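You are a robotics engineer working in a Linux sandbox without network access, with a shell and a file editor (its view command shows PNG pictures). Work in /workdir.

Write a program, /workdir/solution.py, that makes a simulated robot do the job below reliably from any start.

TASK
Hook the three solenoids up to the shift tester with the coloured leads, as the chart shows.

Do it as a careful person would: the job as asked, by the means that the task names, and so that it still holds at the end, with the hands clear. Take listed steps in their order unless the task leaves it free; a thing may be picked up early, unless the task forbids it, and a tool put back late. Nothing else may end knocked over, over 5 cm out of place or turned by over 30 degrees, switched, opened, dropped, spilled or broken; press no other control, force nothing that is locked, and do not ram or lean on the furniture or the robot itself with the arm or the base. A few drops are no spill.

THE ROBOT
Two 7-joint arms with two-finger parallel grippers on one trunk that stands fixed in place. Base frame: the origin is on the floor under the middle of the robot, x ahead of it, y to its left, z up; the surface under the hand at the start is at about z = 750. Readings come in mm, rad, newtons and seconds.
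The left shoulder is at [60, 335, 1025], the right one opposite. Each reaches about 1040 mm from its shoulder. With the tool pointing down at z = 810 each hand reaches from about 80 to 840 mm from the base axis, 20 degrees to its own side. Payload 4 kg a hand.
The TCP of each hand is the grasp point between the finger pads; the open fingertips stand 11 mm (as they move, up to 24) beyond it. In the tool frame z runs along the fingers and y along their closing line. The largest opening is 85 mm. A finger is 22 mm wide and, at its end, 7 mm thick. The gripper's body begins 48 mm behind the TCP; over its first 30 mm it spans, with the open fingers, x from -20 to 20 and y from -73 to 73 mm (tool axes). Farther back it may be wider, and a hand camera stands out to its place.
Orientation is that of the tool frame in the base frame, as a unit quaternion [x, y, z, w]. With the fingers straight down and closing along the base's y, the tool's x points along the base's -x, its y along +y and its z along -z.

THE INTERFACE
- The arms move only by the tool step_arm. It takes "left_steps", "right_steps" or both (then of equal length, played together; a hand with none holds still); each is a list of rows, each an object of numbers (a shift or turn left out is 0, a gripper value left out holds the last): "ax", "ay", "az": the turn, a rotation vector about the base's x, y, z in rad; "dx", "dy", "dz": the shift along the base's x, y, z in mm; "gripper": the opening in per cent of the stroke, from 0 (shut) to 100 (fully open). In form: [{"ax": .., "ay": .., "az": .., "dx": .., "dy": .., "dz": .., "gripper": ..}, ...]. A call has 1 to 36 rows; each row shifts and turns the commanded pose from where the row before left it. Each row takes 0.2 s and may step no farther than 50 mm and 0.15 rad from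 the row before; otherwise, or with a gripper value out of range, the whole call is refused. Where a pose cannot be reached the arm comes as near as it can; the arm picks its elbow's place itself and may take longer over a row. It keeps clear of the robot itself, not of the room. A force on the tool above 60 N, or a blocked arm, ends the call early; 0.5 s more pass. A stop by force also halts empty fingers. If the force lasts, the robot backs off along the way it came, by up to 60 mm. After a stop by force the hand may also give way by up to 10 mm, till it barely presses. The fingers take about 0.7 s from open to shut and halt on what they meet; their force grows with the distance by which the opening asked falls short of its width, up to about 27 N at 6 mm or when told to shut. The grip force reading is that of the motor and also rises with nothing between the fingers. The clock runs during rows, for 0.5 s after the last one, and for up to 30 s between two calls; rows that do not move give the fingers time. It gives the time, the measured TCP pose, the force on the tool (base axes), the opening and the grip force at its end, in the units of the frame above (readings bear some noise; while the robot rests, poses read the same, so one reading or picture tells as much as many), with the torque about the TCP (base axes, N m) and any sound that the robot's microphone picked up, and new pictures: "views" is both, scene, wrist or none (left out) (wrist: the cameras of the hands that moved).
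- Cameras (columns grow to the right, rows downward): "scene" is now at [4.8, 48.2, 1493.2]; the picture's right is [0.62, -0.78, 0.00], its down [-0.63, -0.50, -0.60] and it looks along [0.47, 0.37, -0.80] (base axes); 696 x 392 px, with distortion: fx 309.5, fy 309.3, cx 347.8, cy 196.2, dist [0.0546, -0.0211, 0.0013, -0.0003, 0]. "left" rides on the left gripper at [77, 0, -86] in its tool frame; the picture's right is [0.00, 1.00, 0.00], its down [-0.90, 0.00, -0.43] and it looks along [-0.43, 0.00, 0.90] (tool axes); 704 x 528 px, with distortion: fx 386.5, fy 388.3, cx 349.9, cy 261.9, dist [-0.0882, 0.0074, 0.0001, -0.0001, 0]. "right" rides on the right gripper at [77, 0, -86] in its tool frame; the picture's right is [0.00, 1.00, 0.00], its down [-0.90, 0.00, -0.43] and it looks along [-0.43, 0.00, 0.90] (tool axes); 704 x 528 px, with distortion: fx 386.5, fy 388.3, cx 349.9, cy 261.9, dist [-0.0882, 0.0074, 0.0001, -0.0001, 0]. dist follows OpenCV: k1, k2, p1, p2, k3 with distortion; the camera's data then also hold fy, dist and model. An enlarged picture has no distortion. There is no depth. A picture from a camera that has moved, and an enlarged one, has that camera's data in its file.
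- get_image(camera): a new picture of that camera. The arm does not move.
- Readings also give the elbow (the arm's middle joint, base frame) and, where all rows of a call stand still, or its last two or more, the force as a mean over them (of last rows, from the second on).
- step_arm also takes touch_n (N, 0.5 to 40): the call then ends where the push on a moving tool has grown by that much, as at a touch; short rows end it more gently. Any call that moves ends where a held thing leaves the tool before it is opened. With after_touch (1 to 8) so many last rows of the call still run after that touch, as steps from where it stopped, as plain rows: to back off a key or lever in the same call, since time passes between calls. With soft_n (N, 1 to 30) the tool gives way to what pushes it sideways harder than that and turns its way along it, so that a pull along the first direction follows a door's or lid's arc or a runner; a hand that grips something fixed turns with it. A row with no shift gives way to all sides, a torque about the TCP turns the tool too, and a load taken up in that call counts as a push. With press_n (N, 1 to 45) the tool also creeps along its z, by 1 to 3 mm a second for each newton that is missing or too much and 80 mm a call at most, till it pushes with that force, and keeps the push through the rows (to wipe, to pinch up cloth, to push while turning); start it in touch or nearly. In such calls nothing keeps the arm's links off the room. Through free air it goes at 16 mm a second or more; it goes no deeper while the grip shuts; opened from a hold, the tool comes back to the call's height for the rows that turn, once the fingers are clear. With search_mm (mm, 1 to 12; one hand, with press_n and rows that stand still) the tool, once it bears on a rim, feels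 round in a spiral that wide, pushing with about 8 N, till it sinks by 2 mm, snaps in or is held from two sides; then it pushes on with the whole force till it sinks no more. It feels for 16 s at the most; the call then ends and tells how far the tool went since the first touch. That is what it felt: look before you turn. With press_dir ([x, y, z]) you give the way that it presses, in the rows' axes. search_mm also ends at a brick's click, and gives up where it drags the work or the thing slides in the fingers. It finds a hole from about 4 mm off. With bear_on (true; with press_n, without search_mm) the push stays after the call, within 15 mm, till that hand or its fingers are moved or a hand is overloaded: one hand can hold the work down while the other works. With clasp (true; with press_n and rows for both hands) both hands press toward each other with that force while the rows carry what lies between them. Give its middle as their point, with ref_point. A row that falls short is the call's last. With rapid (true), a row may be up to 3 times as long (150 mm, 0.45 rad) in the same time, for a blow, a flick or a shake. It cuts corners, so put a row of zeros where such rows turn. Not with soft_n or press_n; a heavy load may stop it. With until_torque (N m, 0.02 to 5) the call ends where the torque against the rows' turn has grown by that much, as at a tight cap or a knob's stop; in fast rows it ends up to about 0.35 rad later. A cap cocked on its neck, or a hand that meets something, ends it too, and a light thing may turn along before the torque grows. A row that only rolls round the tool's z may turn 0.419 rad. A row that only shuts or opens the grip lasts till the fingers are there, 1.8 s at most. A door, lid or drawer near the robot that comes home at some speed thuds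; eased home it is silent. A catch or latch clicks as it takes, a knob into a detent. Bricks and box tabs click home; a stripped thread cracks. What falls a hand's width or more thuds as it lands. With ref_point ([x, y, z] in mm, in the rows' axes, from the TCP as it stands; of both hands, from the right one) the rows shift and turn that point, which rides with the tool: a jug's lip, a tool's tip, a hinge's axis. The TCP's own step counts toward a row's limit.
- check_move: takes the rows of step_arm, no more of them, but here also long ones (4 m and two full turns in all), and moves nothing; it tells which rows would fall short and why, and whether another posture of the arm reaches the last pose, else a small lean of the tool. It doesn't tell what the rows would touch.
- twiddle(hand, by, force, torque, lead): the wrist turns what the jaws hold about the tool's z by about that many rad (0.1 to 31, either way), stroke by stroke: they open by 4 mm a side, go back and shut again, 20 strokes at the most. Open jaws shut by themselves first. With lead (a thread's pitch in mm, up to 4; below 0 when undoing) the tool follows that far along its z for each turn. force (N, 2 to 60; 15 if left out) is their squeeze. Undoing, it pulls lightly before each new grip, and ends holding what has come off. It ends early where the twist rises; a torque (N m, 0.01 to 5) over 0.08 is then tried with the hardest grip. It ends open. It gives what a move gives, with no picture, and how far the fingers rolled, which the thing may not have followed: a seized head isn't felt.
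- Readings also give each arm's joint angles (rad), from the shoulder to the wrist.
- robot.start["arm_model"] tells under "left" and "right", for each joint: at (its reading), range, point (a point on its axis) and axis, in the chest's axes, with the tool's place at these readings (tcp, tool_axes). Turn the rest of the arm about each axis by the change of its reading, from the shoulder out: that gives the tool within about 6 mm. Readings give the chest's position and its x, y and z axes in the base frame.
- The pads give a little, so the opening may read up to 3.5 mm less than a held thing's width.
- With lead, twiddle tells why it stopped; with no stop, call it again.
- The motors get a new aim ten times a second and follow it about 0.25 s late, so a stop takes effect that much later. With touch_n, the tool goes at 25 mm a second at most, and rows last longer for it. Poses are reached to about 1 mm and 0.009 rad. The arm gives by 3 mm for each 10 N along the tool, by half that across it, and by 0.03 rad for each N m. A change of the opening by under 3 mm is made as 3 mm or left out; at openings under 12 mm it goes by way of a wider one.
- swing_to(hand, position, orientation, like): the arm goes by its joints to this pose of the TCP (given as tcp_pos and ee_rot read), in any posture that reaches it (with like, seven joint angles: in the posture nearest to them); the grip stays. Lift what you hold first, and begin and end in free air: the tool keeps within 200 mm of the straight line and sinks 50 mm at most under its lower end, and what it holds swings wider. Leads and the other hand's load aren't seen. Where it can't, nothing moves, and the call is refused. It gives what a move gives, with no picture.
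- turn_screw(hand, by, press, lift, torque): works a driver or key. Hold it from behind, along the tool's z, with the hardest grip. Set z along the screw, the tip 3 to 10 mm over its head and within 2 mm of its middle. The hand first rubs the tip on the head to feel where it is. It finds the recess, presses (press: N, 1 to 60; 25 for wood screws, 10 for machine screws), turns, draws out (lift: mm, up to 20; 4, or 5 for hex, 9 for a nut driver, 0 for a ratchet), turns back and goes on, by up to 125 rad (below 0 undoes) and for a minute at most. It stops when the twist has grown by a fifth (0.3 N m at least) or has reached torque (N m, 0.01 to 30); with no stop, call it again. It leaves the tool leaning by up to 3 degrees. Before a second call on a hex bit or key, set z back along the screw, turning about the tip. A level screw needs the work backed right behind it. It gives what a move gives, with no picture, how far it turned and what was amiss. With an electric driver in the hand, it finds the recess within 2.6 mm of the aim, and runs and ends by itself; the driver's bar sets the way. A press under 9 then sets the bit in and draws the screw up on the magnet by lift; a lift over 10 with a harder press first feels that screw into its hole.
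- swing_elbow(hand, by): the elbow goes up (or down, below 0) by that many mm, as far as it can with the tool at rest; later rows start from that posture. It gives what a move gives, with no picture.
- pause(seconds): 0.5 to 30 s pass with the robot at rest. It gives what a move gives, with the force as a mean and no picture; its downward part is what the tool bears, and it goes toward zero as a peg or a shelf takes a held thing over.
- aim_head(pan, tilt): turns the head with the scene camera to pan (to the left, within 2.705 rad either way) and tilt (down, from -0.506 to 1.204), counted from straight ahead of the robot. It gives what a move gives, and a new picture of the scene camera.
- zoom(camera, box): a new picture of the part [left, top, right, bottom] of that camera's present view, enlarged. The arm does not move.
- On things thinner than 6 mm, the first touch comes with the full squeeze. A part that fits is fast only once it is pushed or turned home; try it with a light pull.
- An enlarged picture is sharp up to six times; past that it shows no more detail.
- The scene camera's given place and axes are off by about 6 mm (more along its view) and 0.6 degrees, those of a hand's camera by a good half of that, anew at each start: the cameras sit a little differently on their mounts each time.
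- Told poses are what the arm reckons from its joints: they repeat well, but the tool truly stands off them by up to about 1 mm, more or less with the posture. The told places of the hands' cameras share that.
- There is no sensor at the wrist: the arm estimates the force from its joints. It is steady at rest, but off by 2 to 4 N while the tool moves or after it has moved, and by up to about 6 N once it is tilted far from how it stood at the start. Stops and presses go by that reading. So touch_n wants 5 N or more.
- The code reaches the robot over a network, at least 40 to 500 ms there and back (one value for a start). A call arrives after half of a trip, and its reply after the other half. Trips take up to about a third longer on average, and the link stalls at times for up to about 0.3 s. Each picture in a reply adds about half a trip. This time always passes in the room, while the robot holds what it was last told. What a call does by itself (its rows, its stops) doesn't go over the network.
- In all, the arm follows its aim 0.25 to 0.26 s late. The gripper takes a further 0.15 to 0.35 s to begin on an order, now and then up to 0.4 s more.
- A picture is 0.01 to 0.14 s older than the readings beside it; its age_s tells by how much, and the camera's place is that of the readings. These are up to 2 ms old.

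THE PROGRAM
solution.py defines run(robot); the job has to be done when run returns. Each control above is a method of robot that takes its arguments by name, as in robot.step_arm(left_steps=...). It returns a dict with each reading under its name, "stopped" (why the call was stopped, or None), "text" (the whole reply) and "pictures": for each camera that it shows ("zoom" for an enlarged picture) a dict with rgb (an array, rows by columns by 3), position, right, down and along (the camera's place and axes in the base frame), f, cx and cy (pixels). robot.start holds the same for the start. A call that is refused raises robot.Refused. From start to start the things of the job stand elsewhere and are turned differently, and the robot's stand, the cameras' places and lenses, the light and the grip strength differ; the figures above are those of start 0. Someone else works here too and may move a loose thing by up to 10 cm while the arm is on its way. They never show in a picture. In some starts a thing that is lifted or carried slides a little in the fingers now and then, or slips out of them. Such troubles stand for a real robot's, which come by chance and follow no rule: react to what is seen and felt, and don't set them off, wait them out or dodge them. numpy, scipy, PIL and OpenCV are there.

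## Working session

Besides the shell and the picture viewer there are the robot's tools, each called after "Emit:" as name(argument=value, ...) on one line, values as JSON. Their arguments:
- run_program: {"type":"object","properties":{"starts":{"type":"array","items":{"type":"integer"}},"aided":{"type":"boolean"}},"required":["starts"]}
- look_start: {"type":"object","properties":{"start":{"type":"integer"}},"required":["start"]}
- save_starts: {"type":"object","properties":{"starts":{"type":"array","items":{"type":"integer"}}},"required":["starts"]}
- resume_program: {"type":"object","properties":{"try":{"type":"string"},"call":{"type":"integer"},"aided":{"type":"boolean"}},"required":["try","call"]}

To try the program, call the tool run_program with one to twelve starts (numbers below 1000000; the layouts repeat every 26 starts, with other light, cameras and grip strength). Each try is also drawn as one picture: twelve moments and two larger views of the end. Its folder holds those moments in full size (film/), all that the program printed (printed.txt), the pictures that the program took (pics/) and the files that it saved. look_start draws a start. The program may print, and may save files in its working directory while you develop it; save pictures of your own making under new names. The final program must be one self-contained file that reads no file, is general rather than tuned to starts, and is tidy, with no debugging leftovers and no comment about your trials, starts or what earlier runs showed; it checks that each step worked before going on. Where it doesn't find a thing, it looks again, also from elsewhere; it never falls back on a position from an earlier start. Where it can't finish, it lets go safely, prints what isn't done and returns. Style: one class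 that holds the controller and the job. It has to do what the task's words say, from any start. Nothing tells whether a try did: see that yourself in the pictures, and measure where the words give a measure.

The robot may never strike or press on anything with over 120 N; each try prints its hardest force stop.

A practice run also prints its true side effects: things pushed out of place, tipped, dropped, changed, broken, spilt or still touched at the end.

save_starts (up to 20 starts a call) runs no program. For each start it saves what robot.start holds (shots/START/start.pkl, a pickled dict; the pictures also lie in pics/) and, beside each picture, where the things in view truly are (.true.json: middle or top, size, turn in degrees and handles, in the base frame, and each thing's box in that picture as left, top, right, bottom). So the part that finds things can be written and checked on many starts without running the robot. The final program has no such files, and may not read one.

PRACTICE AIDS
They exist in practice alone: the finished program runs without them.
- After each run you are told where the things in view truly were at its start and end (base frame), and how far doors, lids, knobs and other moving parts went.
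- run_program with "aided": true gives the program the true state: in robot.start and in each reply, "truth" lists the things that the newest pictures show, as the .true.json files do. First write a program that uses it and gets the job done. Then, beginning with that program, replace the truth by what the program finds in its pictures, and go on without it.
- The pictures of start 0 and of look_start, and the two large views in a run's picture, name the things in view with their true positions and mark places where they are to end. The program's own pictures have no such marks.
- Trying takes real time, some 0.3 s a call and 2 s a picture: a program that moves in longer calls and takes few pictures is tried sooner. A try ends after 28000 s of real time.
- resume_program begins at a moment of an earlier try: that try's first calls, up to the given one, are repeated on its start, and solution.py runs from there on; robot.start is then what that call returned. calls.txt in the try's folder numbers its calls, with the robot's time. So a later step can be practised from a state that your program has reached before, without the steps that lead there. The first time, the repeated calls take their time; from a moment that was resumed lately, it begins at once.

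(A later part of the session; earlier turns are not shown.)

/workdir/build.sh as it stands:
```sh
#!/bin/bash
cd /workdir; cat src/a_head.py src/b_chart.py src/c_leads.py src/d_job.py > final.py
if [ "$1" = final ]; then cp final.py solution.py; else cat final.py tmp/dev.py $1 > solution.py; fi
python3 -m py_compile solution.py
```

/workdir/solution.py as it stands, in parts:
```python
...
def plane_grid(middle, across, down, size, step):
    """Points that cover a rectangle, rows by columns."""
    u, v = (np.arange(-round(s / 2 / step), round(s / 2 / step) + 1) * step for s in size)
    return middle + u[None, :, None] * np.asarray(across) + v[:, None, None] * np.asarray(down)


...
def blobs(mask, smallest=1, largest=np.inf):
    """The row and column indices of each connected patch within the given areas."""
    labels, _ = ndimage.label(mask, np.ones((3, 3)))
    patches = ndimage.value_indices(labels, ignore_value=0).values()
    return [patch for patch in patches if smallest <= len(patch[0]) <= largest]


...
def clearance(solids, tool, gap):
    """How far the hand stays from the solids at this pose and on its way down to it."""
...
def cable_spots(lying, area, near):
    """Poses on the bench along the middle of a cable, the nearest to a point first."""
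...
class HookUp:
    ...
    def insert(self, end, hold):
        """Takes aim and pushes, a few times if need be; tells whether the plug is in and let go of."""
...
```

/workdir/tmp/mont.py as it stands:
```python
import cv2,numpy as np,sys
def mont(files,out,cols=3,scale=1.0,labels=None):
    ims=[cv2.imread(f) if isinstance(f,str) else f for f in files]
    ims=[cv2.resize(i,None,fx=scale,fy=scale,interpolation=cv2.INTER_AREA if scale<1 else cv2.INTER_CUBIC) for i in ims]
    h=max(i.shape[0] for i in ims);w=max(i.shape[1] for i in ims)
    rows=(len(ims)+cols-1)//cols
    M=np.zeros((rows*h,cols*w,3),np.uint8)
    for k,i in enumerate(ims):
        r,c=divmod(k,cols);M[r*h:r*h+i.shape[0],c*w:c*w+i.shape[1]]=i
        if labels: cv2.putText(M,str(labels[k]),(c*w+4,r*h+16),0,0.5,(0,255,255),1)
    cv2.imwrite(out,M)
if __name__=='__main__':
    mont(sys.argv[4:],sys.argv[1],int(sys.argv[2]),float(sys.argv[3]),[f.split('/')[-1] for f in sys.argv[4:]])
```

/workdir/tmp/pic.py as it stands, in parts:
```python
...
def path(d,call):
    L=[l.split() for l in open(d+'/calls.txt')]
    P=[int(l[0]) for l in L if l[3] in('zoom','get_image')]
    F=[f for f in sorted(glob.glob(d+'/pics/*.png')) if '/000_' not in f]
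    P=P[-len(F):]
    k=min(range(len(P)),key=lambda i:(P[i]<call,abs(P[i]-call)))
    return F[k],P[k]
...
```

View /workdir/tmp/v.png

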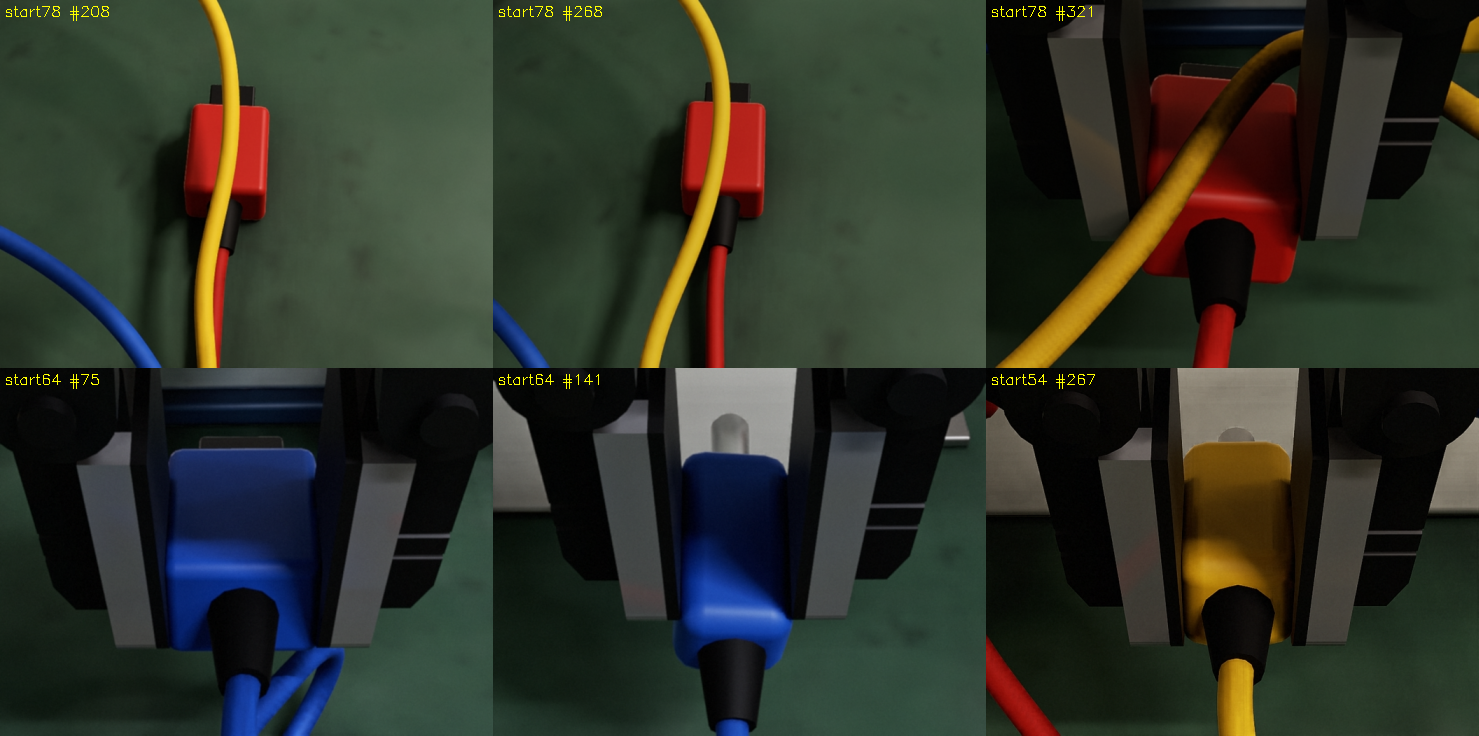

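```bash
cd /workdir; ./build.sh final; cmp solution.py tmp/final_v6.py && echo same-as-tested; python3 - <<'E'
import sys,re,ast; sys.path.insert(0,'/workdir')
import numpy as np, solution as S
a=S.plane_grid(np.zeros(3),[1,0,0],[0,1,0],(60,100),1.0)
print(S.cable_spots(np.zeros(a.shape[:2],bool),a,np.zeros(3)), S.blobs(np.zeros((5,5),bool)), S.clearance([], (np.zeros(3),np.eye(3)),10.))
s=open('solution.py').read(); t=ast.parse(s)
names=[n.name for n in ast.walk(t) if isinstance(n,ast.FunctionDef)]+[x.id for n in t.body if isinstance(n,ast.Assign) for y in n.targets for x in ast.walk(y) if isinstance(x,ast.Name)]
print('unused',[n for n in names if len(re.findall(r'\b'+n+r'\b',s))<2], 'classes',[n.name for n in t.body if isinstance(n,ast.ClassDef)])
print(re.findall(r'.*(?:truth|\bopen\(|pickle|print\(|trial|debug).*',s))
E
grep -n "#" solution.py | grep -v -- '----'; sed -n '/def take_posture/,/def find_units/p;/def roll_over/,/# ---- plugging/p;/def is_due/,$p' solution.py
```

```text
same-as-tested
[] [] inf
unused ['run', '__init__'] classes ['HookUp']
['        trial = poses(values)', '            (project(mounted(view, values[:6]), sockets_of(trial[kind])) - pixels).ravel()', '    print("Not done: " + amiss if amiss else "All three leads are hooked up as the chart shows.")']
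23:LEAN = 0.26                  # the fingers lean toward a plug's nose by this much
27:CLEAR_HEIGHT = 140.0         # this high over the bench the hand passes over everything
28:STANDOFF = 44.0              # from a plug's tip to its socket while the camera takes aim
29:FINGER = 24.0                # how far the nearly shut fingers reach beyond the TCP
30:DEEP, SHALLOW = 19.5, 25.0   # the TCP's height over a plug's middle; a shallow grip stays above lying cables
33:# Where the hand surveys the bench from (x, y and z from the foot of the units, and its lean).
36:# The left arm's joint angles at a position over the bench; they leave the wrist room to turn both ways.
38:RIGHT_REST = np.array([330.0, -380.0, 1080.0])   # here the right hand is out of the way
40:# A plug's body (length, width, height), the radius of its edges and the length of its nose.
45:RELIEF_GAP = 15.0            # the fingers' opening round a strain relief
47:LYING, HANGING = (2.5,), (20, 26, 32, 38, 44)   # the heights at which to look for cables
48:GRAZE = 0.2                  # how closely an outline follows a plug
50:# The boxes that the units fill, as ranges of x, y and z from the middle socket.
56:# Each lead's colour, as the channel that is strong in it and the one that is weak.
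    def take_posture(self):
        """Brings the left arm into its working posture."""
        position, axes = WORK_POSITION, tool_axes(0)
        for detour in ([-40, 40, 70], [40, -40, 30], [-100, 0, 30]):
            with contextlib.suppress(self.robot.Refused):
                self.state = self.robot.swing_to(hand="left", position=position.tolist(), like=WORK_POSTURE,
                                                 orientation=Rotation.from_matrix(axes).as_quat().tolist())
            if np.abs(np.subtract(self.state["left_joint angles"], WORK_POSTURE)).max() < 1.0:
                return
            self.go((position + detour, axes))

    def find_units(self):
    def roll_over(self, end):
        """Takes a connector that stands on its side by its strain relief, and rolls it onto its face.

        The hand rolls toward the robot first and the other way next time; where the arm needs the room,
        it also turns the connector toward the units.
        """
        plug = self.plugs[end]
        relief, yaw = place(plug, [-27, 0, 0]), heading(plug[1][:, 0])
        first = np.copysign(1, -yaw) * (-1) ** self.failures[end]
        for side, last_yaw in itertools.product((first, -first), (yaw, 0.0)):
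            stages = ((0, yaw, -0.45), (20, yaw, -0.2), (20, last_yaw, 0.3), (10, last_yaw, 0.95))
            way = [relief_grip(relief + lift * UP, course, side * roll) for lift, course, roll in stages]
            away = shifted(way[-1], 15 * UP - 30 * way[-1][1][:, 2])
            if self.way_is_clear(way, RELIEF_GAP) and self.in_reach([*way, away]):
                if self.set_down_at(way[0], RELIEF_GAP, slack=4) and self.set_gap(0) > CABLE - 2:
                    self.go(*way[1:], touch_n=10)
                self.set_gap(RELIEF_GAP)
                self.go(shifted(self.tool(), away[0] - way[-1][0]), touch_n=10)
                self.travel((WORK_POSITION, tool_axes(0)))
                self.take_posture()
                return

    # ---- plugging in
    def is_due(self, end):
        """Whether to try an end as it lies.

        A round plug waits till its lead's connector lies flat: once it is in, the lead can't be rolled.
        """
        flat = (end[0], "flat")
        ready = flat in (end, *self.seated) or (flat in self.plugs and not is_on_edge(self.plugs[flat], "flat"))
        return ready and self.failures[end] <= 2 * self.shifts[end] + 1

    def make_room(self, end, ways):
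        """Tries the ways to free an end, with another one first each time; tells whether one was taken."""
        taken = any(way(end) for way in (ways if self.shifts[end] % 2 == 0 else ways[::-1]))
        self.shifts[end] += 1
        return taken

    def best_grip(self, end, view):
        """The deepest grip on a plug for which a close view shows room."""
        plug, width = self.plugs[end], PLUGS[end[1]]["size"][1]
        if is_on_edge(plug, end[1]) and self.has_room(edge_grip(plug, self.bench), width + 10):
            return edge_grip(plug, self.bench)
        deep = plug_grip(plug, DEEP)
        free = (abs(roll_of(plug)) < 0.1 and self.has_room(deep, width + 10)
                and clearance(self.neighbours(end), deep, width + 10) > 0
                and clutter([view], end[0], on_bench(plug, self.bench), width, LYING) == 0)
        return deep if free else plug_grip(plug, SHALLOW)

    def try_end(self, end):
        """Plugs an end in, or lays it flat, unless a close look shows it hemmed in; tells whether it was touched."""
        allowed = 6.5 + 3 * max(self.shifts[end] - 1, 0)
        if self.is_cramped(end, self.plugs[end]) or self.crowding(end, self.plugs[end]) > allowed + 12:
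            return False
        view = self.look_closely(end)
        plug = self.plugs[end]
        if view is None or self.is_cramped(end, plug) or self.crowding(end, plug) > allowed:
            return False
        if abs(roll_of(plug)) > 1.25:
            self.roll_over(end)
        else:
            self.plug_in(end, self.best_grip(end, view))
        self.failures[end] += end not in self.seated
        return True

    def next_step(self):
        """Surveys the bench, then frees one loose end or plugs it in."""
        loose = self.loose_ends()
        self.survey(loose)
        ends = sorted(self.plugs, key=self.rank)
        for end in ends:
            if self.shifts[end] < 3 and self.is_cramped(end, self.plugs[end]):
                if self.make_room(end, [self.shift_aside, self.nudge]):
                    return
        if any(self.try_end(end) for end in ends if self.is_due(end)):
            return
        for end in sorted(loose, key=lambda end: self.shifts[end]):
            if self.make_room(end, [self.nudge, self.shift_aside]):
                return

    def work(self):
        """Does the job; tells what is left undone, or gives None."""
        self.go((RIGHT_REST, FINGERS_DOWN), hand="right")
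        self.take_posture()
        if not self.find_units():
            return "the tester and the valve body were not found; nothing is hooked up"
        if not self.find_wiring():
            return "the chart could not be read; nothing is hooked up"
        for _ in range(MOST_STEPS):
            self.next_step()
            if self.popped or not self.loose_ends():
                self.check_seated()
                if not self.loose_ends():
                    return None
        return self.unplugged()

    def unplugged(self):
        names = [f"the {colour} lead's {kind} plug" for colour, kind in self.loose_ends()]
        return "not plugged in: " + (", ".join(names) if self.wiring else "all three leads")

    def let_go(self):
        """Lays down what the fingers may still hold, and lifts the open hand clear."""
        width = self.state["left_gripper_width"]
        if width > 2 and self.state["left_finger_force"] > 10:
            position, axes = self.tool()
            self.lay_down((np.r_[position[:2], self.bench + FINGER], axes), width)
        self.rise()
        self.set_gap(STROKE)


def run(robot):
    job = HookUp(robot)
    try:
        amiss = job.work()
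    except robot.Refused as refusal:
        amiss = f"a call was refused ({refusal}); {job.unplugged()}"
    with contextlib.suppress(robot.Refused):
        job.let_go()
    print("Not done: " + amiss if amiss else "All three leads are hooked up as the chart shows.")
```

Emit:
run_program(starts=[104,105,106,107,108,109,110,111,112,113,114,115])

```text
start 104: the program ran to its end; ended at 1154 s after 718 calls; force stops 0; side effects: none; picture: runs/030_start104/film.png
truly, at the start (base frame, mm): red test lead middle [593.0, 517.0, 753.0]; red round-pin plug middle [538.0, 719.0, 757.0], turned 12.0 degrees; red flat connector middle [649.0, 316.0, 757.0], turned -168.0 degrees; yellow test lead middle [598.0, 385.0, 754.0]; yellow round-pin plug middle [629.0, 593.0, 757.0], turned -10.0 degrees; yellow flat connector middle [574.0, 176.0, 757.0], turned 173.0 degrees; blue test lead middle [552.0, 383.0, 753.0]; blue round-pin plug middle [594.0, 586.0, 758.0], turned -18.0 degrees; blue flat connector middle [534.0, 174.0, 757.0], turned 176.0 degrees; scored rotor middle [570.0, -30.0, 787.0], turned -90.0 degrees; flange nut middle [550.0, -160.0, 801.0], turned -90.0 degrees; pump cover middle [550.0, -210.0, 799.0], turned -90.0 degrees; new rotor middle [550.0, -210.0, 796.0], turned -90.0 degrees
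truly, at the end (base frame, mm): red test lead middle [529.0, 458.0, 766.0]; red round-pin plug middle [646.0, 590.0, 798.0], turned -179.0 degrees; red flat connector middle [487.0, 271.0, 762.0], turned -55.0 degrees; yellow test lead middle [563.0, 411.0, 772.0]; yellow round-pin plug middle [646.0, 545.0, 798.0], turned -90.0 degrees; yellow flat connector middle [645.0, 270.0, 798.0], turned -90.0 degrees; blue test lead middle [540.0, 442.0, 774.0]; blue round-pin plug middle [646.0, 500.0, 798.0], turned -90.0 degrees; blue flat connector middle [645.0, 360.0, 798.0], turned -90.0 degrees; hook-up chart middle [889.0, 419.0, 908.0], turned -91.0 degrees; pump cover middle [550.0, -210.0, 799.0], turned -90.0 degrees; scrap tray middle [570.0, -410.0, 766.0], turned -90.0 degrees; new rotor middle [550.0, -210.0, 796.0], turned -90.0 degrees; flange nut middle [550.0, -160.0, 801.0], turned -90.0 degrees
Not done: not plugged in: the red lead's flat plug

start 105: the program ran to its end; ended at 545 s after 313 calls; force stops 0; side effects: none; picture: runs/030_start105/film.png
truly, at the start (base frame, mm): red test lead middle [626.0, 474.0, 753.0]; red round-pin plug middle [650.0, 683.0, 757.0], turned -7.0 degrees; red flat connector middle [602.0, 265.0, 757.0], turned 173.0 degrees; yellow test lead middle [477.0, 425.0, 753.0]; yellow round-pin plug middle [461.0, 635.0, 757.0], turned 5.0 degrees; yellow flat connector middle [494.0, 215.0, 757.0], turned -175.0 degrees; blue test lead middle [581.0, 440.0, 753.0]; blue round-pin plug middle [607.0, 650.0, 757.0], turned -7.0 degrees; blue flat connector middle [555.0, 232.0, 757.0], turned 173.0 degrees; scored rotor middle [570.0, -30.0, 787.0], turned -90.0 degrees; flange nut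 middle [550.0, -160.0, 801.0], turned -90.0 degrees; pump cover middle [550.0, -210.0, 799.0], turned -90.0 degrees; new rotor middle [550.0, -210.0, 796.0], turned -90.0 degrees
truly, at the end (base frame, mm): red test lead middle [559.0, 456.0, 779.0]; red round-pin plug middle [645.0, 590.0, 798.0], turned -90.0 degrees; red flat connector middle [645.0, 315.0, 798.0], turned -91.0 degrees; yellow test lead middle [558.0, 412.0, 783.0]; yellow round-pin plug middle [645.0, 545.0, 798.0], turned -90.0 degrees; yellow flat connector middle [645.0, 270.0, 798.0], turned -91.0 degrees; blue test lead middle [542.0, 446.0, 773.0]; blue round-pin plug middle [645.0, 500.0, 798.0], turned -90.0 degrees; blue flat connector middle [645.0, 360.0, 798.0], turned -90.0 degrees; hook-up chart middle [883.0, 423.0, 908.0], turned -92.0 degrees; scored rotor middle [570.0, -30.0, 787.0], turned -90.0 degrees; pump cover middle [550.0, -210.0, 799.0], turned -90.0 degrees; scrap tray middle [570.0, -410.0, 766.0], turned -90.0 degrees; new rotor middle [550.0, -210.0, 796.0], turned -90.0 degrees; flange nut middle [550.0, -160.0, 801.0], turned -90.0 degrees
All three leads are hooked up as the chart shows.

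start 106: the program ran to its end; ended at 488 s after 287 calls; force stops 0; side effects: none; picture: runs/030_start106/film.png
truly, at the start (base frame, mm): red test lead middle [624.0, 361.0, 753.0]; red round-pin plug middle [640.0, 571.0, 757.0], turned -4.0 degrees; red flat connector middle [608.0, 151.0, 757.0], turned 176.0 degrees; yellow test lead middle [475.0, 451.0, 754.0]; yellow round-pin plug middle [494.0, 661.0, 757.0], turned -6.0 degrees; yellow flat connector middle [458.0, 242.0, 757.0], turned 175.0 degrees; blue test lead middle [499.0, 319.0, 753.0]; blue round-pin plug middle [437.0, 521.0, 757.0], turned 15.0 degrees; blue flat connector middle [550.0, 116.0, 757.0], turned -165.0 degrees; scored rotor middle [570.0, -130.0, 787.0], turned -90.0 degrees; flange nut middle [550.0, -260.0, 801.0], turned -90.0 degrees
truly, at the end (base frame, mm): red test lead middle [562.0, 357.0, 774.0]; red round-pin plug middle [645.0, 490.0, 798.0], turned -90.0 degrees; red flat connector middle [645.0, 215.0, 798.0], turned -91.0 degrees; yellow test lead middle [559.0, 311.0, 780.0]; yellow round-pin plug middle [645.0, 445.0, 798.0], turned -89.0 degrees; yellow flat connector middle [645.0, 170.0, 798.0], turned -90.0 degrees; blue test lead middle [540.0, 343.0, 774.0]; blue round-pin plug middle [646.0, 400.0, 798.0], turned -90.0 degrees; blue flat connector middle [645.0, 260.0, 798.0], turned -90.0 degrees; hook-up chart middle [879.0, 331.0, 908.0], turned -88.0 degrees; pump cover middle [550.0, -310.0, 799.0], turned -90.0 degrees; new rotor middle [550.0, -310.0, 796.0], turned -90.0 degrees; flange nut middle [550.0, -260.0, 801.0], turned -90.0 degrees; scored rotor middle [570.0, -130.0, 787.0], turned -90.0 degrees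; scrap tray middle [570.0, -510.0, 766.0], turned -90.0 degrees
All three leads are hooked up as the chart shows.

start 107: the program ran to its end; ended at 548 s after 300 calls; force stops 0; side effects: none; picture: runs/030_start107/film.png
truly, at the start (base frame, mm): red test lead middle [552.0, 424.0, 753.0]; red round-pin plug middle [601.0, 629.0, 757.0], turned -13.0 degrees; red flat connector middle [491.0, 223.0, 758.0], turned 161.0 degrees; yellow test lead middle [514.0, 290.0, 753.0]; yellow round-pin plug middle [540.0, 494.0, 757.0], turned -17.0 degrees; yellow flat connector middle [513.0, 82.0, 757.0], turned 175.0 degrees; blue test lead middle [630.0, 387.0, 753.0]; blue round-pin plug middle [689.0, 590.0, 757.0], turned -16.0 degrees; blue flat connector middle [571.0, 185.0, 757.0], turned 164.0 degrees; scored rotor middle [620.0, -130.0, 787.0], turned -90.0 degrees; flange nut middle [600.0, -260.0, 801.0], turned -90.0 degrees
truly, at the end (base frame, mm): red test lead middle [613.0, 358.0, 772.0]; red round-pin plug middle [695.0, 490.0, 798.0], turned -89.0 degrees; red flat connector middle [695.0, 215.0, 798.0], turned -90.0 degrees; yellow test lead middle [608.0, 310.0, 783.0]; yellow round-pin plug middle [695.0, 445.0, 799.0], turned -90.0 degrees; yellow flat connector middle [695.0, 170.0, 798.0], turned -91.0 degrees; blue test lead middle [590.0, 342.0, 773.0]; blue round-pin plug middle [695.0, 400.0, 798.0], turned -90.0 degrees; blue flat connector middle [695.0, 260.0, 798.0], turned -90.0 degrees; hook-up chart middle [932.0, 264.0, 908.0], turned -92.0 degrees; scored rotor middle [620.0, -130.0, 787.0], turned -90.0 degrees; pump cover middle [600.0, -310.0, 799.0], turned -90.0 degrees; new rotor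 middle [600.0, -310.0, 796.0], turned -90.0 degrees; flange nut middle [600.0, -260.0, 801.0], turned -90.0 degrees
All three leads are hooked up as the chart shows.

start 108: the program ran to its end; ended at 524 s after 301 calls; force stops 0; side effects: none; picture: runs/030_start108/film.png
truly, at the start (base frame, mm): red test lead middle [556.0, 404.0, 753.0]; red round-pin plug middle [544.0, 610.0, 757.0], turned -4.0 degrees; red flat connector middle [557.0, 200.0, 757.0], turned 167.0 degrees; yellow test lead middle [556.0, 459.0, 754.0]; yellow round-pin plug middle [594.0, 665.0, 757.0], turned -10.0 degrees; yellow flat connector middle [510.0, 255.0, 757.0], turned 164.0 degrees; blue test lead middle [616.0, 244.0, 753.0]; blue round-pin plug middle [606.0, 455.0, 757.0], turned 3.0 degrees; blue flat connector middle [625.0, 34.0, 757.0], turned -177.0 degrees; scored rotor middle [570.0, -130.0, 787.0], turned -90.0 degrees; flange nut middle [550.0, -260.0, 801.0], turned -90.0 degrees
truly, at the end (base frame, mm): red test lead middle [562.0, 354.0, 771.0]; red round-pin plug middle [645.0, 490.0, 798.0], turned -90.0 degrees; red flat connector middle [645.0, 215.0, 798.0], turned -90.0 degrees; yellow test lead middle [565.0, 316.0, 775.0]; yellow round-pin plug middle [646.0, 445.0, 798.0], turned -90.0 degrees; yellow flat connector middle [645.0, 170.0, 798.0], turned -91.0 degrees; blue test lead middle [539.0, 340.0, 774.0]; blue round-pin plug middle [645.0, 400.0, 798.0], turned -90.0 degrees; blue flat connector middle [645.0, 260.0, 798.0], turned -90.0 degrees; hook-up chart middle [889.0, 308.0, 908.0], turned -89.0 degrees; pump cover middle [550.0, -310.0, 799.0], turned -90.0 degrees; new rotor middle [550.0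, -310.0, 796.0], turned -90.0 degrees; flange nut middle [550.0, -260.0, 801.0], turned -90.0 degrees; scored rotor middle [570.0, -130.0, 787.0], turned -90.0 degrees; scrap tray middle [570.0, -510.0, 766.0], turned -90.0 degrees
All three leads are hooked up as the chart shows.

start 109: the program ran to its end; ended at 723 s after 387 calls; force stops 0; side effects: none; picture: runs/030_start109/film.png
truly, at the start (base frame, mm): red test lead middle [612.0, 412.0, 754.0]; red round-pin plug middle [601.0, 623.0, 757.0], turned 5.0 degrees; red flat connector middle [608.0, 202.0, 758.0], turned 175.0 degrees; yellow test lead middle [460.0, 446.0, 753.0]; yellow round-pin plug middle [439.0, 656.0, 757.0], turned 6.0 degrees; yellow flat connector middle [481.0, 237.0, 757.0], turned -174.0 degrees; blue test lead middle [629.0, 234.0, 754.0]; blue round-pin plug middle [629.0, 444.0, 758.0], turned -4.0 degrees; blue flat connector middle [635.0, 24.0, 757.0], turned -179.0 degrees
truly, at the end (base frame, mm): red test lead middle [569.0, 363.0, 771.0]; red round-pin plug middle [645.0, 490.0, 798.0], turned -89.0 degrees; red flat connector middle [645.0, 216.0, 798.0], turned -90.0 degrees; yellow test lead middle [560.0, 311.0, 776.0]; yellow round-pin plug middle [645.0, 445.0, 798.0], turned -89.0 degrees; yellow flat connector middle [645.0, 171.0, 798.0], turned -91.0 degrees; blue test lead middle [599.0, 293.0, 775.0]; blue round-pin plug middle [645.0, 400.0, 798.0], turned 152.0 degrees; blue flat connector middle [645.0, 260.0, 798.0], turned -90.0 degrees; hook-up chart middle [877.0, 366.0, 908.0], turned -89.0 degrees; pump cover middle [550.0, -310.0, 799.0], turned -90.0 degrees; new rotor middle [550.0, -310.0, 796.0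], turned -90.0 degrees; flange nut middle [550.0, -260.0, 801.0], turned -90.0 degrees; scored rotor middle [570.0, -130.0, 787.0], turned -90.0 degrees; scrap tray middle [570.0, -510.0, 766.0], turned -90.0 degrees
All three leads are hooked up as the chart shows.

start 110: the program ran to its end; ended at 542 s after 360 calls; force stops 0; side effects: none; picture: runs/030_start110/film.png
truly, at the start (base frame, mm): red test lead middle [600.0, 256.0, 754.0]; red round-pin plug middle [633.0, 459.0, 757.0], turned -16.0 degrees; red flat connector middle [592.0, 48.0, 757.0], turned 174.0 degrees; yellow test lead middle [609.0, 343.0, 753.0]; yellow round-pin plug middle [581.0, 551.0, 757.0], turned 7.0 degrees; yellow flat connector middle [635.0, 135.0, 757.0], turned -174.0 degrees; blue test lead middle [529.0, 298.0, 753.0]; blue round-pin plug middle [522.0, 508.0, 757.0], turned 2.0 degrees; blue flat connector middle [536.0, 87.0, 757.0], turned -178.0 degrees; scrap tray middle [570.0, -510.0, 766.0], turned -90.0 degrees; pump cover middle [550.0, -310.0, 799.0], turned -90.0 degrees; new rotor middle [550.0, -310.0, 796.0], turned -90.0 degrees; flange nut middle [550.0, -260.0, 801.0], turned -90.0 degrees; leaflet middle [809.0, -310.0, 883.0], turned -90.0 degrees; scored rotor middle [570.0, -130.0, 787.0], turned -90.0 degrees
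truly, at the end (base frame, mm): red test lead middle [556.0, 354.0, 781.0]; red round-pin plug middle [645.0, 490.0, 798.0], turned -90.0 degrees; red flat connector middle [645.0, 215.0, 797.0], turned -90.0 degrees; yellow test lead middle [564.0, 327.0, 772.0]; yellow round-pin plug middle [644.0, 446.0, 797.0], turned -92.0 degrees; yellow flat connector middle [643.0, 172.0, 798.0], turned -96.0 degrees; blue test lead middle [540.0, 345.0, 772.0]; blue round-pin plug middle [645.0, 400.0, 797.0], turned -90.0 degrees; blue flat connector middle [645.0, 260.0, 798.0], turned -90.0 degrees; hook-up chart middle [875.0, 341.0, 908.0], turned -89.0 degrees; pump cover middle [550.0, -310.0, 799.0], turned -90.0 degrees; new rotor middle [550.0, -310.0, 796.0], turned -90.0 degrees; flange nut middle [550.0, -260.0, 801.0], turned -90.0 degrees; scored rotor middle [570.0, -130.0, 787.0], turned -90.0 degrees; scrap tray middle [570.0, -510.0, 766.0], turned -90.0 degrees
All three leads are hooked up as the chart shows.

start 111: the program ran to its end; ended at 400 s after 272 calls; force stops 0; side effects: none; picture: runs/030_start111/film.png
truly, at the start (base frame, mm): red test lead middle [633.0, 340.0, 753.0]; red round-pin plug middle [610.0, 549.0, 757.0], turned 6.0 degrees; red flat connector middle [655.0, 131.0, 757.0], turned -174.0 degrees; yellow test lead middle [461.0, 398.0, 753.0]; yellow round-pin plug middle [505.0, 602.0, 757.0], turned -21.0 degrees; yellow flat connector middle [425.0, 191.0, 757.0], turned 169.0 degrees; blue test lead middle [512.0, 319.0, 753.0]; blue round-pin plug middle [511.0, 529.0, 757.0], turned -4.0 degrees; blue flat connector middle [521.0, 109.0, 757.0], turned -177.0 degrees; scored rotor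 middle [570.0, -130.0, 787.0], turned -90.0 degrees; flange nut middle [550.0, -260.0, 801.0], turned -90.0 degrees
truly, at the end (base frame, mm): red test lead middle [560.0, 357.0, 777.0]; red round-pin plug middle [646.0, 490.0, 798.0], turned -90.0 degrees; red flat connector middle [645.0, 215.0, 798.0], turned -91.0 degrees; yellow test lead middle [558.0, 311.0, 783.0]; yellow round-pin plug middle [645.0, 445.0, 798.0], turned -90.0 degrees; yellow flat connector middle [645.0, 170.0, 798.0], turned -90.0 degrees; blue test lead middle [539.0, 340.0, 774.0]; blue round-pin plug middle [646.0, 400.0, 798.0], turned -90.0 degrees; blue flat connector middle [645.0, 260.0, 798.0], turned -90.0 degrees; hook-up chart middle [885.0, 322.0, 908.0], turned -88.0 degrees; pump cover middle [550.0, -310.0, 799.0], turned -90.0 degrees; new rotor middle [550.0, -310.0, 796.0], turned -90.0 degrees; flange nut middle [550.0, -260.0, 801.0], turned -90.0 degrees; scored rotor middle [570.0, -130.0, 787.0], turned -90.0 degrees; scrap tray middle [570.0, -510.0, 766.0], turned -90.0 degrees
All three leads are hooked up as the chart shows.

start 112: the program ran to its end; ended at 433 s after 286 calls; force stops 0; side effects: none; picture: runs/030_start112/film.png
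truly, at the start (base frame, mm): red test lead middle [655.0, 427.0, 753.0]; red round-pin plug middle [627.0, 634.0, 757.0], turned 7.0 degrees; red flat connector middle [683.0, 220.0, 757.0], turned -178.0 degrees; yellow test lead middle [487.0, 413.0, 753.0]; yellow round-pin plug middle [517.0, 621.0, 757.0], turned -8.0 degrees; yellow flat connector middle [457.0, 204.0, 757.0], turned 172.0 degrees; blue test lead middle [692.0, 452.0, 754.0]; blue round-pin plug middle [732.0, 658.0, 757.0], turned -2.0 degrees; blue flat connector middle [610.0, 261.0, 757.0], turned 151.0 degrees; scored rotor middle [620.0, -130.0, 787.0], turned -90.0 degrees
truly, at the end (base frame, mm): red test lead middle [609.0, 356.0, 777.0]; red round-pin plug middle [695.0, 490.0, 798.0], turned -89.0 degrees; red flat connector middle [695.0, 215.0, 798.0], turned -92.0 degrees; yellow test lead middle [609.0, 311.0, 781.0]; yellow round-pin plug middle [696.0, 445.0, 798.0], turned -90.0 degrees; yellow flat connector middle [695.0, 170.0, 798.0], turned -91.0 degrees; blue test lead middle [591.0, 346.0, 772.0]; blue round-pin plug middle [695.0, 400.0, 798.0], turned -90.0 degrees; blue flat connector middle [695.0, 260.0, 798.0], turned -89.0 degrees; hook-up chart middle [929.0, 333.0, 908.0], turned -88.0 degrees; scored rotor middle [620.0, -130.0, 787.0], turned -90.0 degrees; pump cover middle [600.0, -310.0, 799.0], turned -90.0 degrees; new rotor middle [600.0, -310.0, 796.0], turned -90.0 degrees; flange nut middle [600.0, -260.0, 801.0], turned -90.0 degrees
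All three leads are hooked up as the chart shows.

start 113: the program ran to its end; ended at 419 s after 272 calls; force stops 0; side effects: none; picture: runs/030_start113/film.png
truly, at the start (base frame, mm): red test lead middle [663.0, 380.0, 753.0]; red round-pin plug middle [625.0, 588.0, 758.0], turned 11.0 degrees; red flat connector middle [700.0, 173.0, 757.0], turned -170.0 degrees; yellow test lead middle [462.0, 556.0, 753.0]; yellow round-pin plug middle [459.0, 767.0, 757.0], turned 1.0 degrees; yellow flat connector middle [466.0, 346.0, 757.0], turned -179.0 degrees; blue test lead middle [622.0, 424.0, 753.0]; blue round-pin plug middle [667.0, 630.0, 757.0], turned -12.0 degrees; blue flat connector middle [577.0, 218.0, 757.0], turned 168.0 degrees; scored rotor middle [620.0, -30.0, 787.0], turned -90.0 degrees; flange nut middle [600.0, -160.0, 801.0], turned -90.0 degrees; pump cover middle [600.0, -210.0, 799.0], turned -90.0 degrees; new rotor middle [600.0, -210.0, 796.0], turned -90.0 degrees
truly, at the end (base frame, mm): red test lead middle [608.0, 455.0, 780.0]; red round-pin plug middle [696.0, 590.0, 798.0], turned -90.0 degrees; red flat connector middle [695.0, 315.0, 798.0], turned -91.0 degrees; yellow test lead middle [607.0, 411.0, 783.0]; yellow round-pin plug middle [696.0, 545.0, 798.0], turned -89.0 degrees; yellow flat connector middle [695.0, 271.0, 798.0], turned -91.0 degrees; blue test lead middle [589.0, 441.0, 774.0]; blue round-pin plug middle [696.0, 500.0, 798.0], turned -90.0 degrees; blue flat connector middle [695.0, 360.0, 798.0], turned -90.0 degrees; hook-up chart middle [945.0, 397.0, 908.0], turned -90.0 degrees; scored rotor middle [620.0, -30.0, 787.0], turned -90.0 degrees; pump cover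 middle [600.0, -210.0, 799.0], turned -90.0 degrees; new rotor middle [600.0, -210.0, 796.0], turned -90.0 degrees; scrap tray middle [620.0, -410.0, 766.0], turned -90.0 degrees; flange nut middle [600.0, -160.0, 801.0], turned -90.0 degrees
All three leads are hooked up as the chart shows.

start 114: the program ran to its end; ended at 513 s after 312 calls; force stops 0; side effects: none; picture: runs/030_start114/film.png
truly, at the start (base frame, mm): red test lead middle [581.0, 423.0, 754.0]; red round-pin plug middle [527.0, 617.0, 757.0], turned 5.0 degrees; red flat connector middle [596.0, 232.0, 758.0], turned 160.0 degrees; yellow test lead middle [577.0, 410.0, 754.0]; yellow round-pin plug middle [628.0, 615.0, 757.0], turned -14.0 degrees; yellow flat connector middle [532.0, 204.0, 757.0], turned 170.0 degrees; blue test lead middle [604.0, 339.0, 755.0]; blue round-pin plug middle [559.0, 540.0, 758.0], turned 3.0 degrees; blue flat connector middle [662.0, 141.0, 757.0], turned -169.0 degrees; scored rotor middle [620.0, -130.0, 787.0], turned -90.0 degrees; flange nut middle [600.0, -260.0, 801.0], turned -90.0 degrees; pump cover middle [600.0, -310.0, 799.0], turned -90.0 degrees; new rotor middle [600.0, -310.0, 796.0], turned -90.0 degrees
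truly, at the end (base frame, mm): red test lead middle [611.0, 359.0, 775.0]; red round-pin plug middle [695.0, 490.0, 798.0], turned -90.0 degrees; red flat connector middle [695.0, 215.0, 798.0], turned -91.0 degrees; yellow test lead middle [611.0, 312.0, 774.0]; yellow round-pin plug middle [696.0, 445.0, 798.0], turned -90.0 degrees; yellow flat connector middle [695.0, 170.0, 798.0], turned -90.0 degrees; blue test lead middle [592.0, 345.0, 773.0]; blue round-pin plug middle [696.0, 400.0, 798.0], turned -90.0 degrees; blue flat connector middle [695.0, 260.0, 798.0], turned -90.0 degrees; hook-up chart middle [936.0, 349.0, 908.0], turned -89.0 degrees; scored rotor middle [620.0, -130.0, 787.0], turned -90.0 degrees; pump cover middle [600.0, -310.0, 799.0], turned -90.0 degrees; new rotor middle [600.0, -310.0, 796.0], turned -90.0 degrees; flange nut middle [600.0, -260.0, 801.0], turned -90.0 degrees
All three leads are hooked up as the chart shows.

start 115: the program ran to its end; ended at 511 s after 323 calls; force stops 0; side effects: none; picture: runs/030_start115/film.png
truly, at the start (base frame, mm): red test lead middle [623.0, 291.0, 754.0]; red round-pin plug middle [583.0, 497.0, 757.0], turned 10.0 degrees; red flat connector middle [659.0, 85.0, 757.0], turned -173.0 degrees; yellow test lead middle [465.0, 379.0, 753.0]; yellow round-pin plug middle [466.0, 590.0, 757.0], turned 0.0 degrees; yellow flat connector middle [464.0, 168.0, 757.0], turned 180.0 degrees; blue test lead middle [628.0, 390.0, 753.0]; blue round-pin plug middle [625.0, 600.0, 757.0], turned 0.0 degrees; blue flat connector middle [615.0, 182.0, 757.0], turned 175.0 degrees; pump cover middle [550.0, -310.0, 799.0], turned -90.0 degrees; new rotor middle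 [550.0, -310.0, 796.0], turned -90.0 degrees; scrap tray middle [570.0, -510.0, 766.0], turned -90.0 degrees; flange nut middle [550.0, -260.0, 801.0], turned -90.0 degrees; leaflet middle [809.0, -310.0, 883.0], turned -90.0 degrees; scored rotor middle [570.0, -130.0, 787.0], turned -90.0 degrees
truly, at the end (base frame, mm): red test lead middle [559.0, 355.0, 780.0]; red round-pin plug middle [646.0, 490.0, 798.0], turned -89.0 degrees; red flat connector middle [645.0, 215.0, 798.0], turned -90.0 degrees; yellow test lead middle [559.0, 311.0, 782.0]; yellow round-pin plug middle [646.0, 445.0, 798.0], turned -90.0 degrees; yellow flat connector middle [645.0, 170.0, 798.0], turned -90.0 degrees; blue test lead middle [541.0, 344.0, 773.0]; blue round-pin plug middle [646.0, 400.0, 798.0], turned -90.0 degrees; blue flat connector middle [645.0, 260.0, 798.0], turned -90.0 degrees; hook-up chart middle [885.0, 364.0, 908.0], turned -89.0 degrees; pump cover middle [550.0, -310.0, 799.0], turned -90.0 degrees; new rotor middle [550.0, -310.0, 796.0], turned -90.0 degrees; flange nut middle [550.0, -260.0, 801.0], turned -90.0 degrees; scored rotor middle [570.0, -130.0, 787.0], turned -90.0 degrees; scrap tray middle [570.0, -510.0, 766.0], turned -90.0 degrees
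All three leads are hooked up as the chart shows.
```

```bash
cd /workdir; ls runs/030_start110 runs/030_start110/film; tail -12 runs/030_start110/calls.txt | cut -c1-150; python3 - <<'E'
import sys,glob,cv2; sys.path.insert(0,'tmp')
from mont import mont
F=[f for f in sorted(glob.glob('runs/030_start110/pics/*.png')) if '/000_' not in f][-18:]
mont([cv2.imread(f)[::-1,::-1].copy() for f in F],'tmp/v.png',6,0.42,[f.split('/')[-1] for f in F])
E
```

```text
runs/030_start110:
calls.txt
film
film.png
pics
printed.txt
solution.py

runs/030_start110/film:
00_0s.png
01_32s.png
02_58s.png
03_86s.png
04_115s.png
05_144s.png
06_183s.png
07_232s.png
08_288s.png
09_357s.png
10_445s.png
11_542s.png
349 529.3 s step_arm
350 530.1 s step_arm
351 530.8 s step_arm
352 531.6 s step_arm
353 533.8 s step_arm
354 535.3 s step_arm
355 536.3 s step_arm
356 537.6 s step_arm
357 537.7 s zoom
358 540.2 s step_arm
359 540.3 s zoom
360 541.5 s step_arm
```

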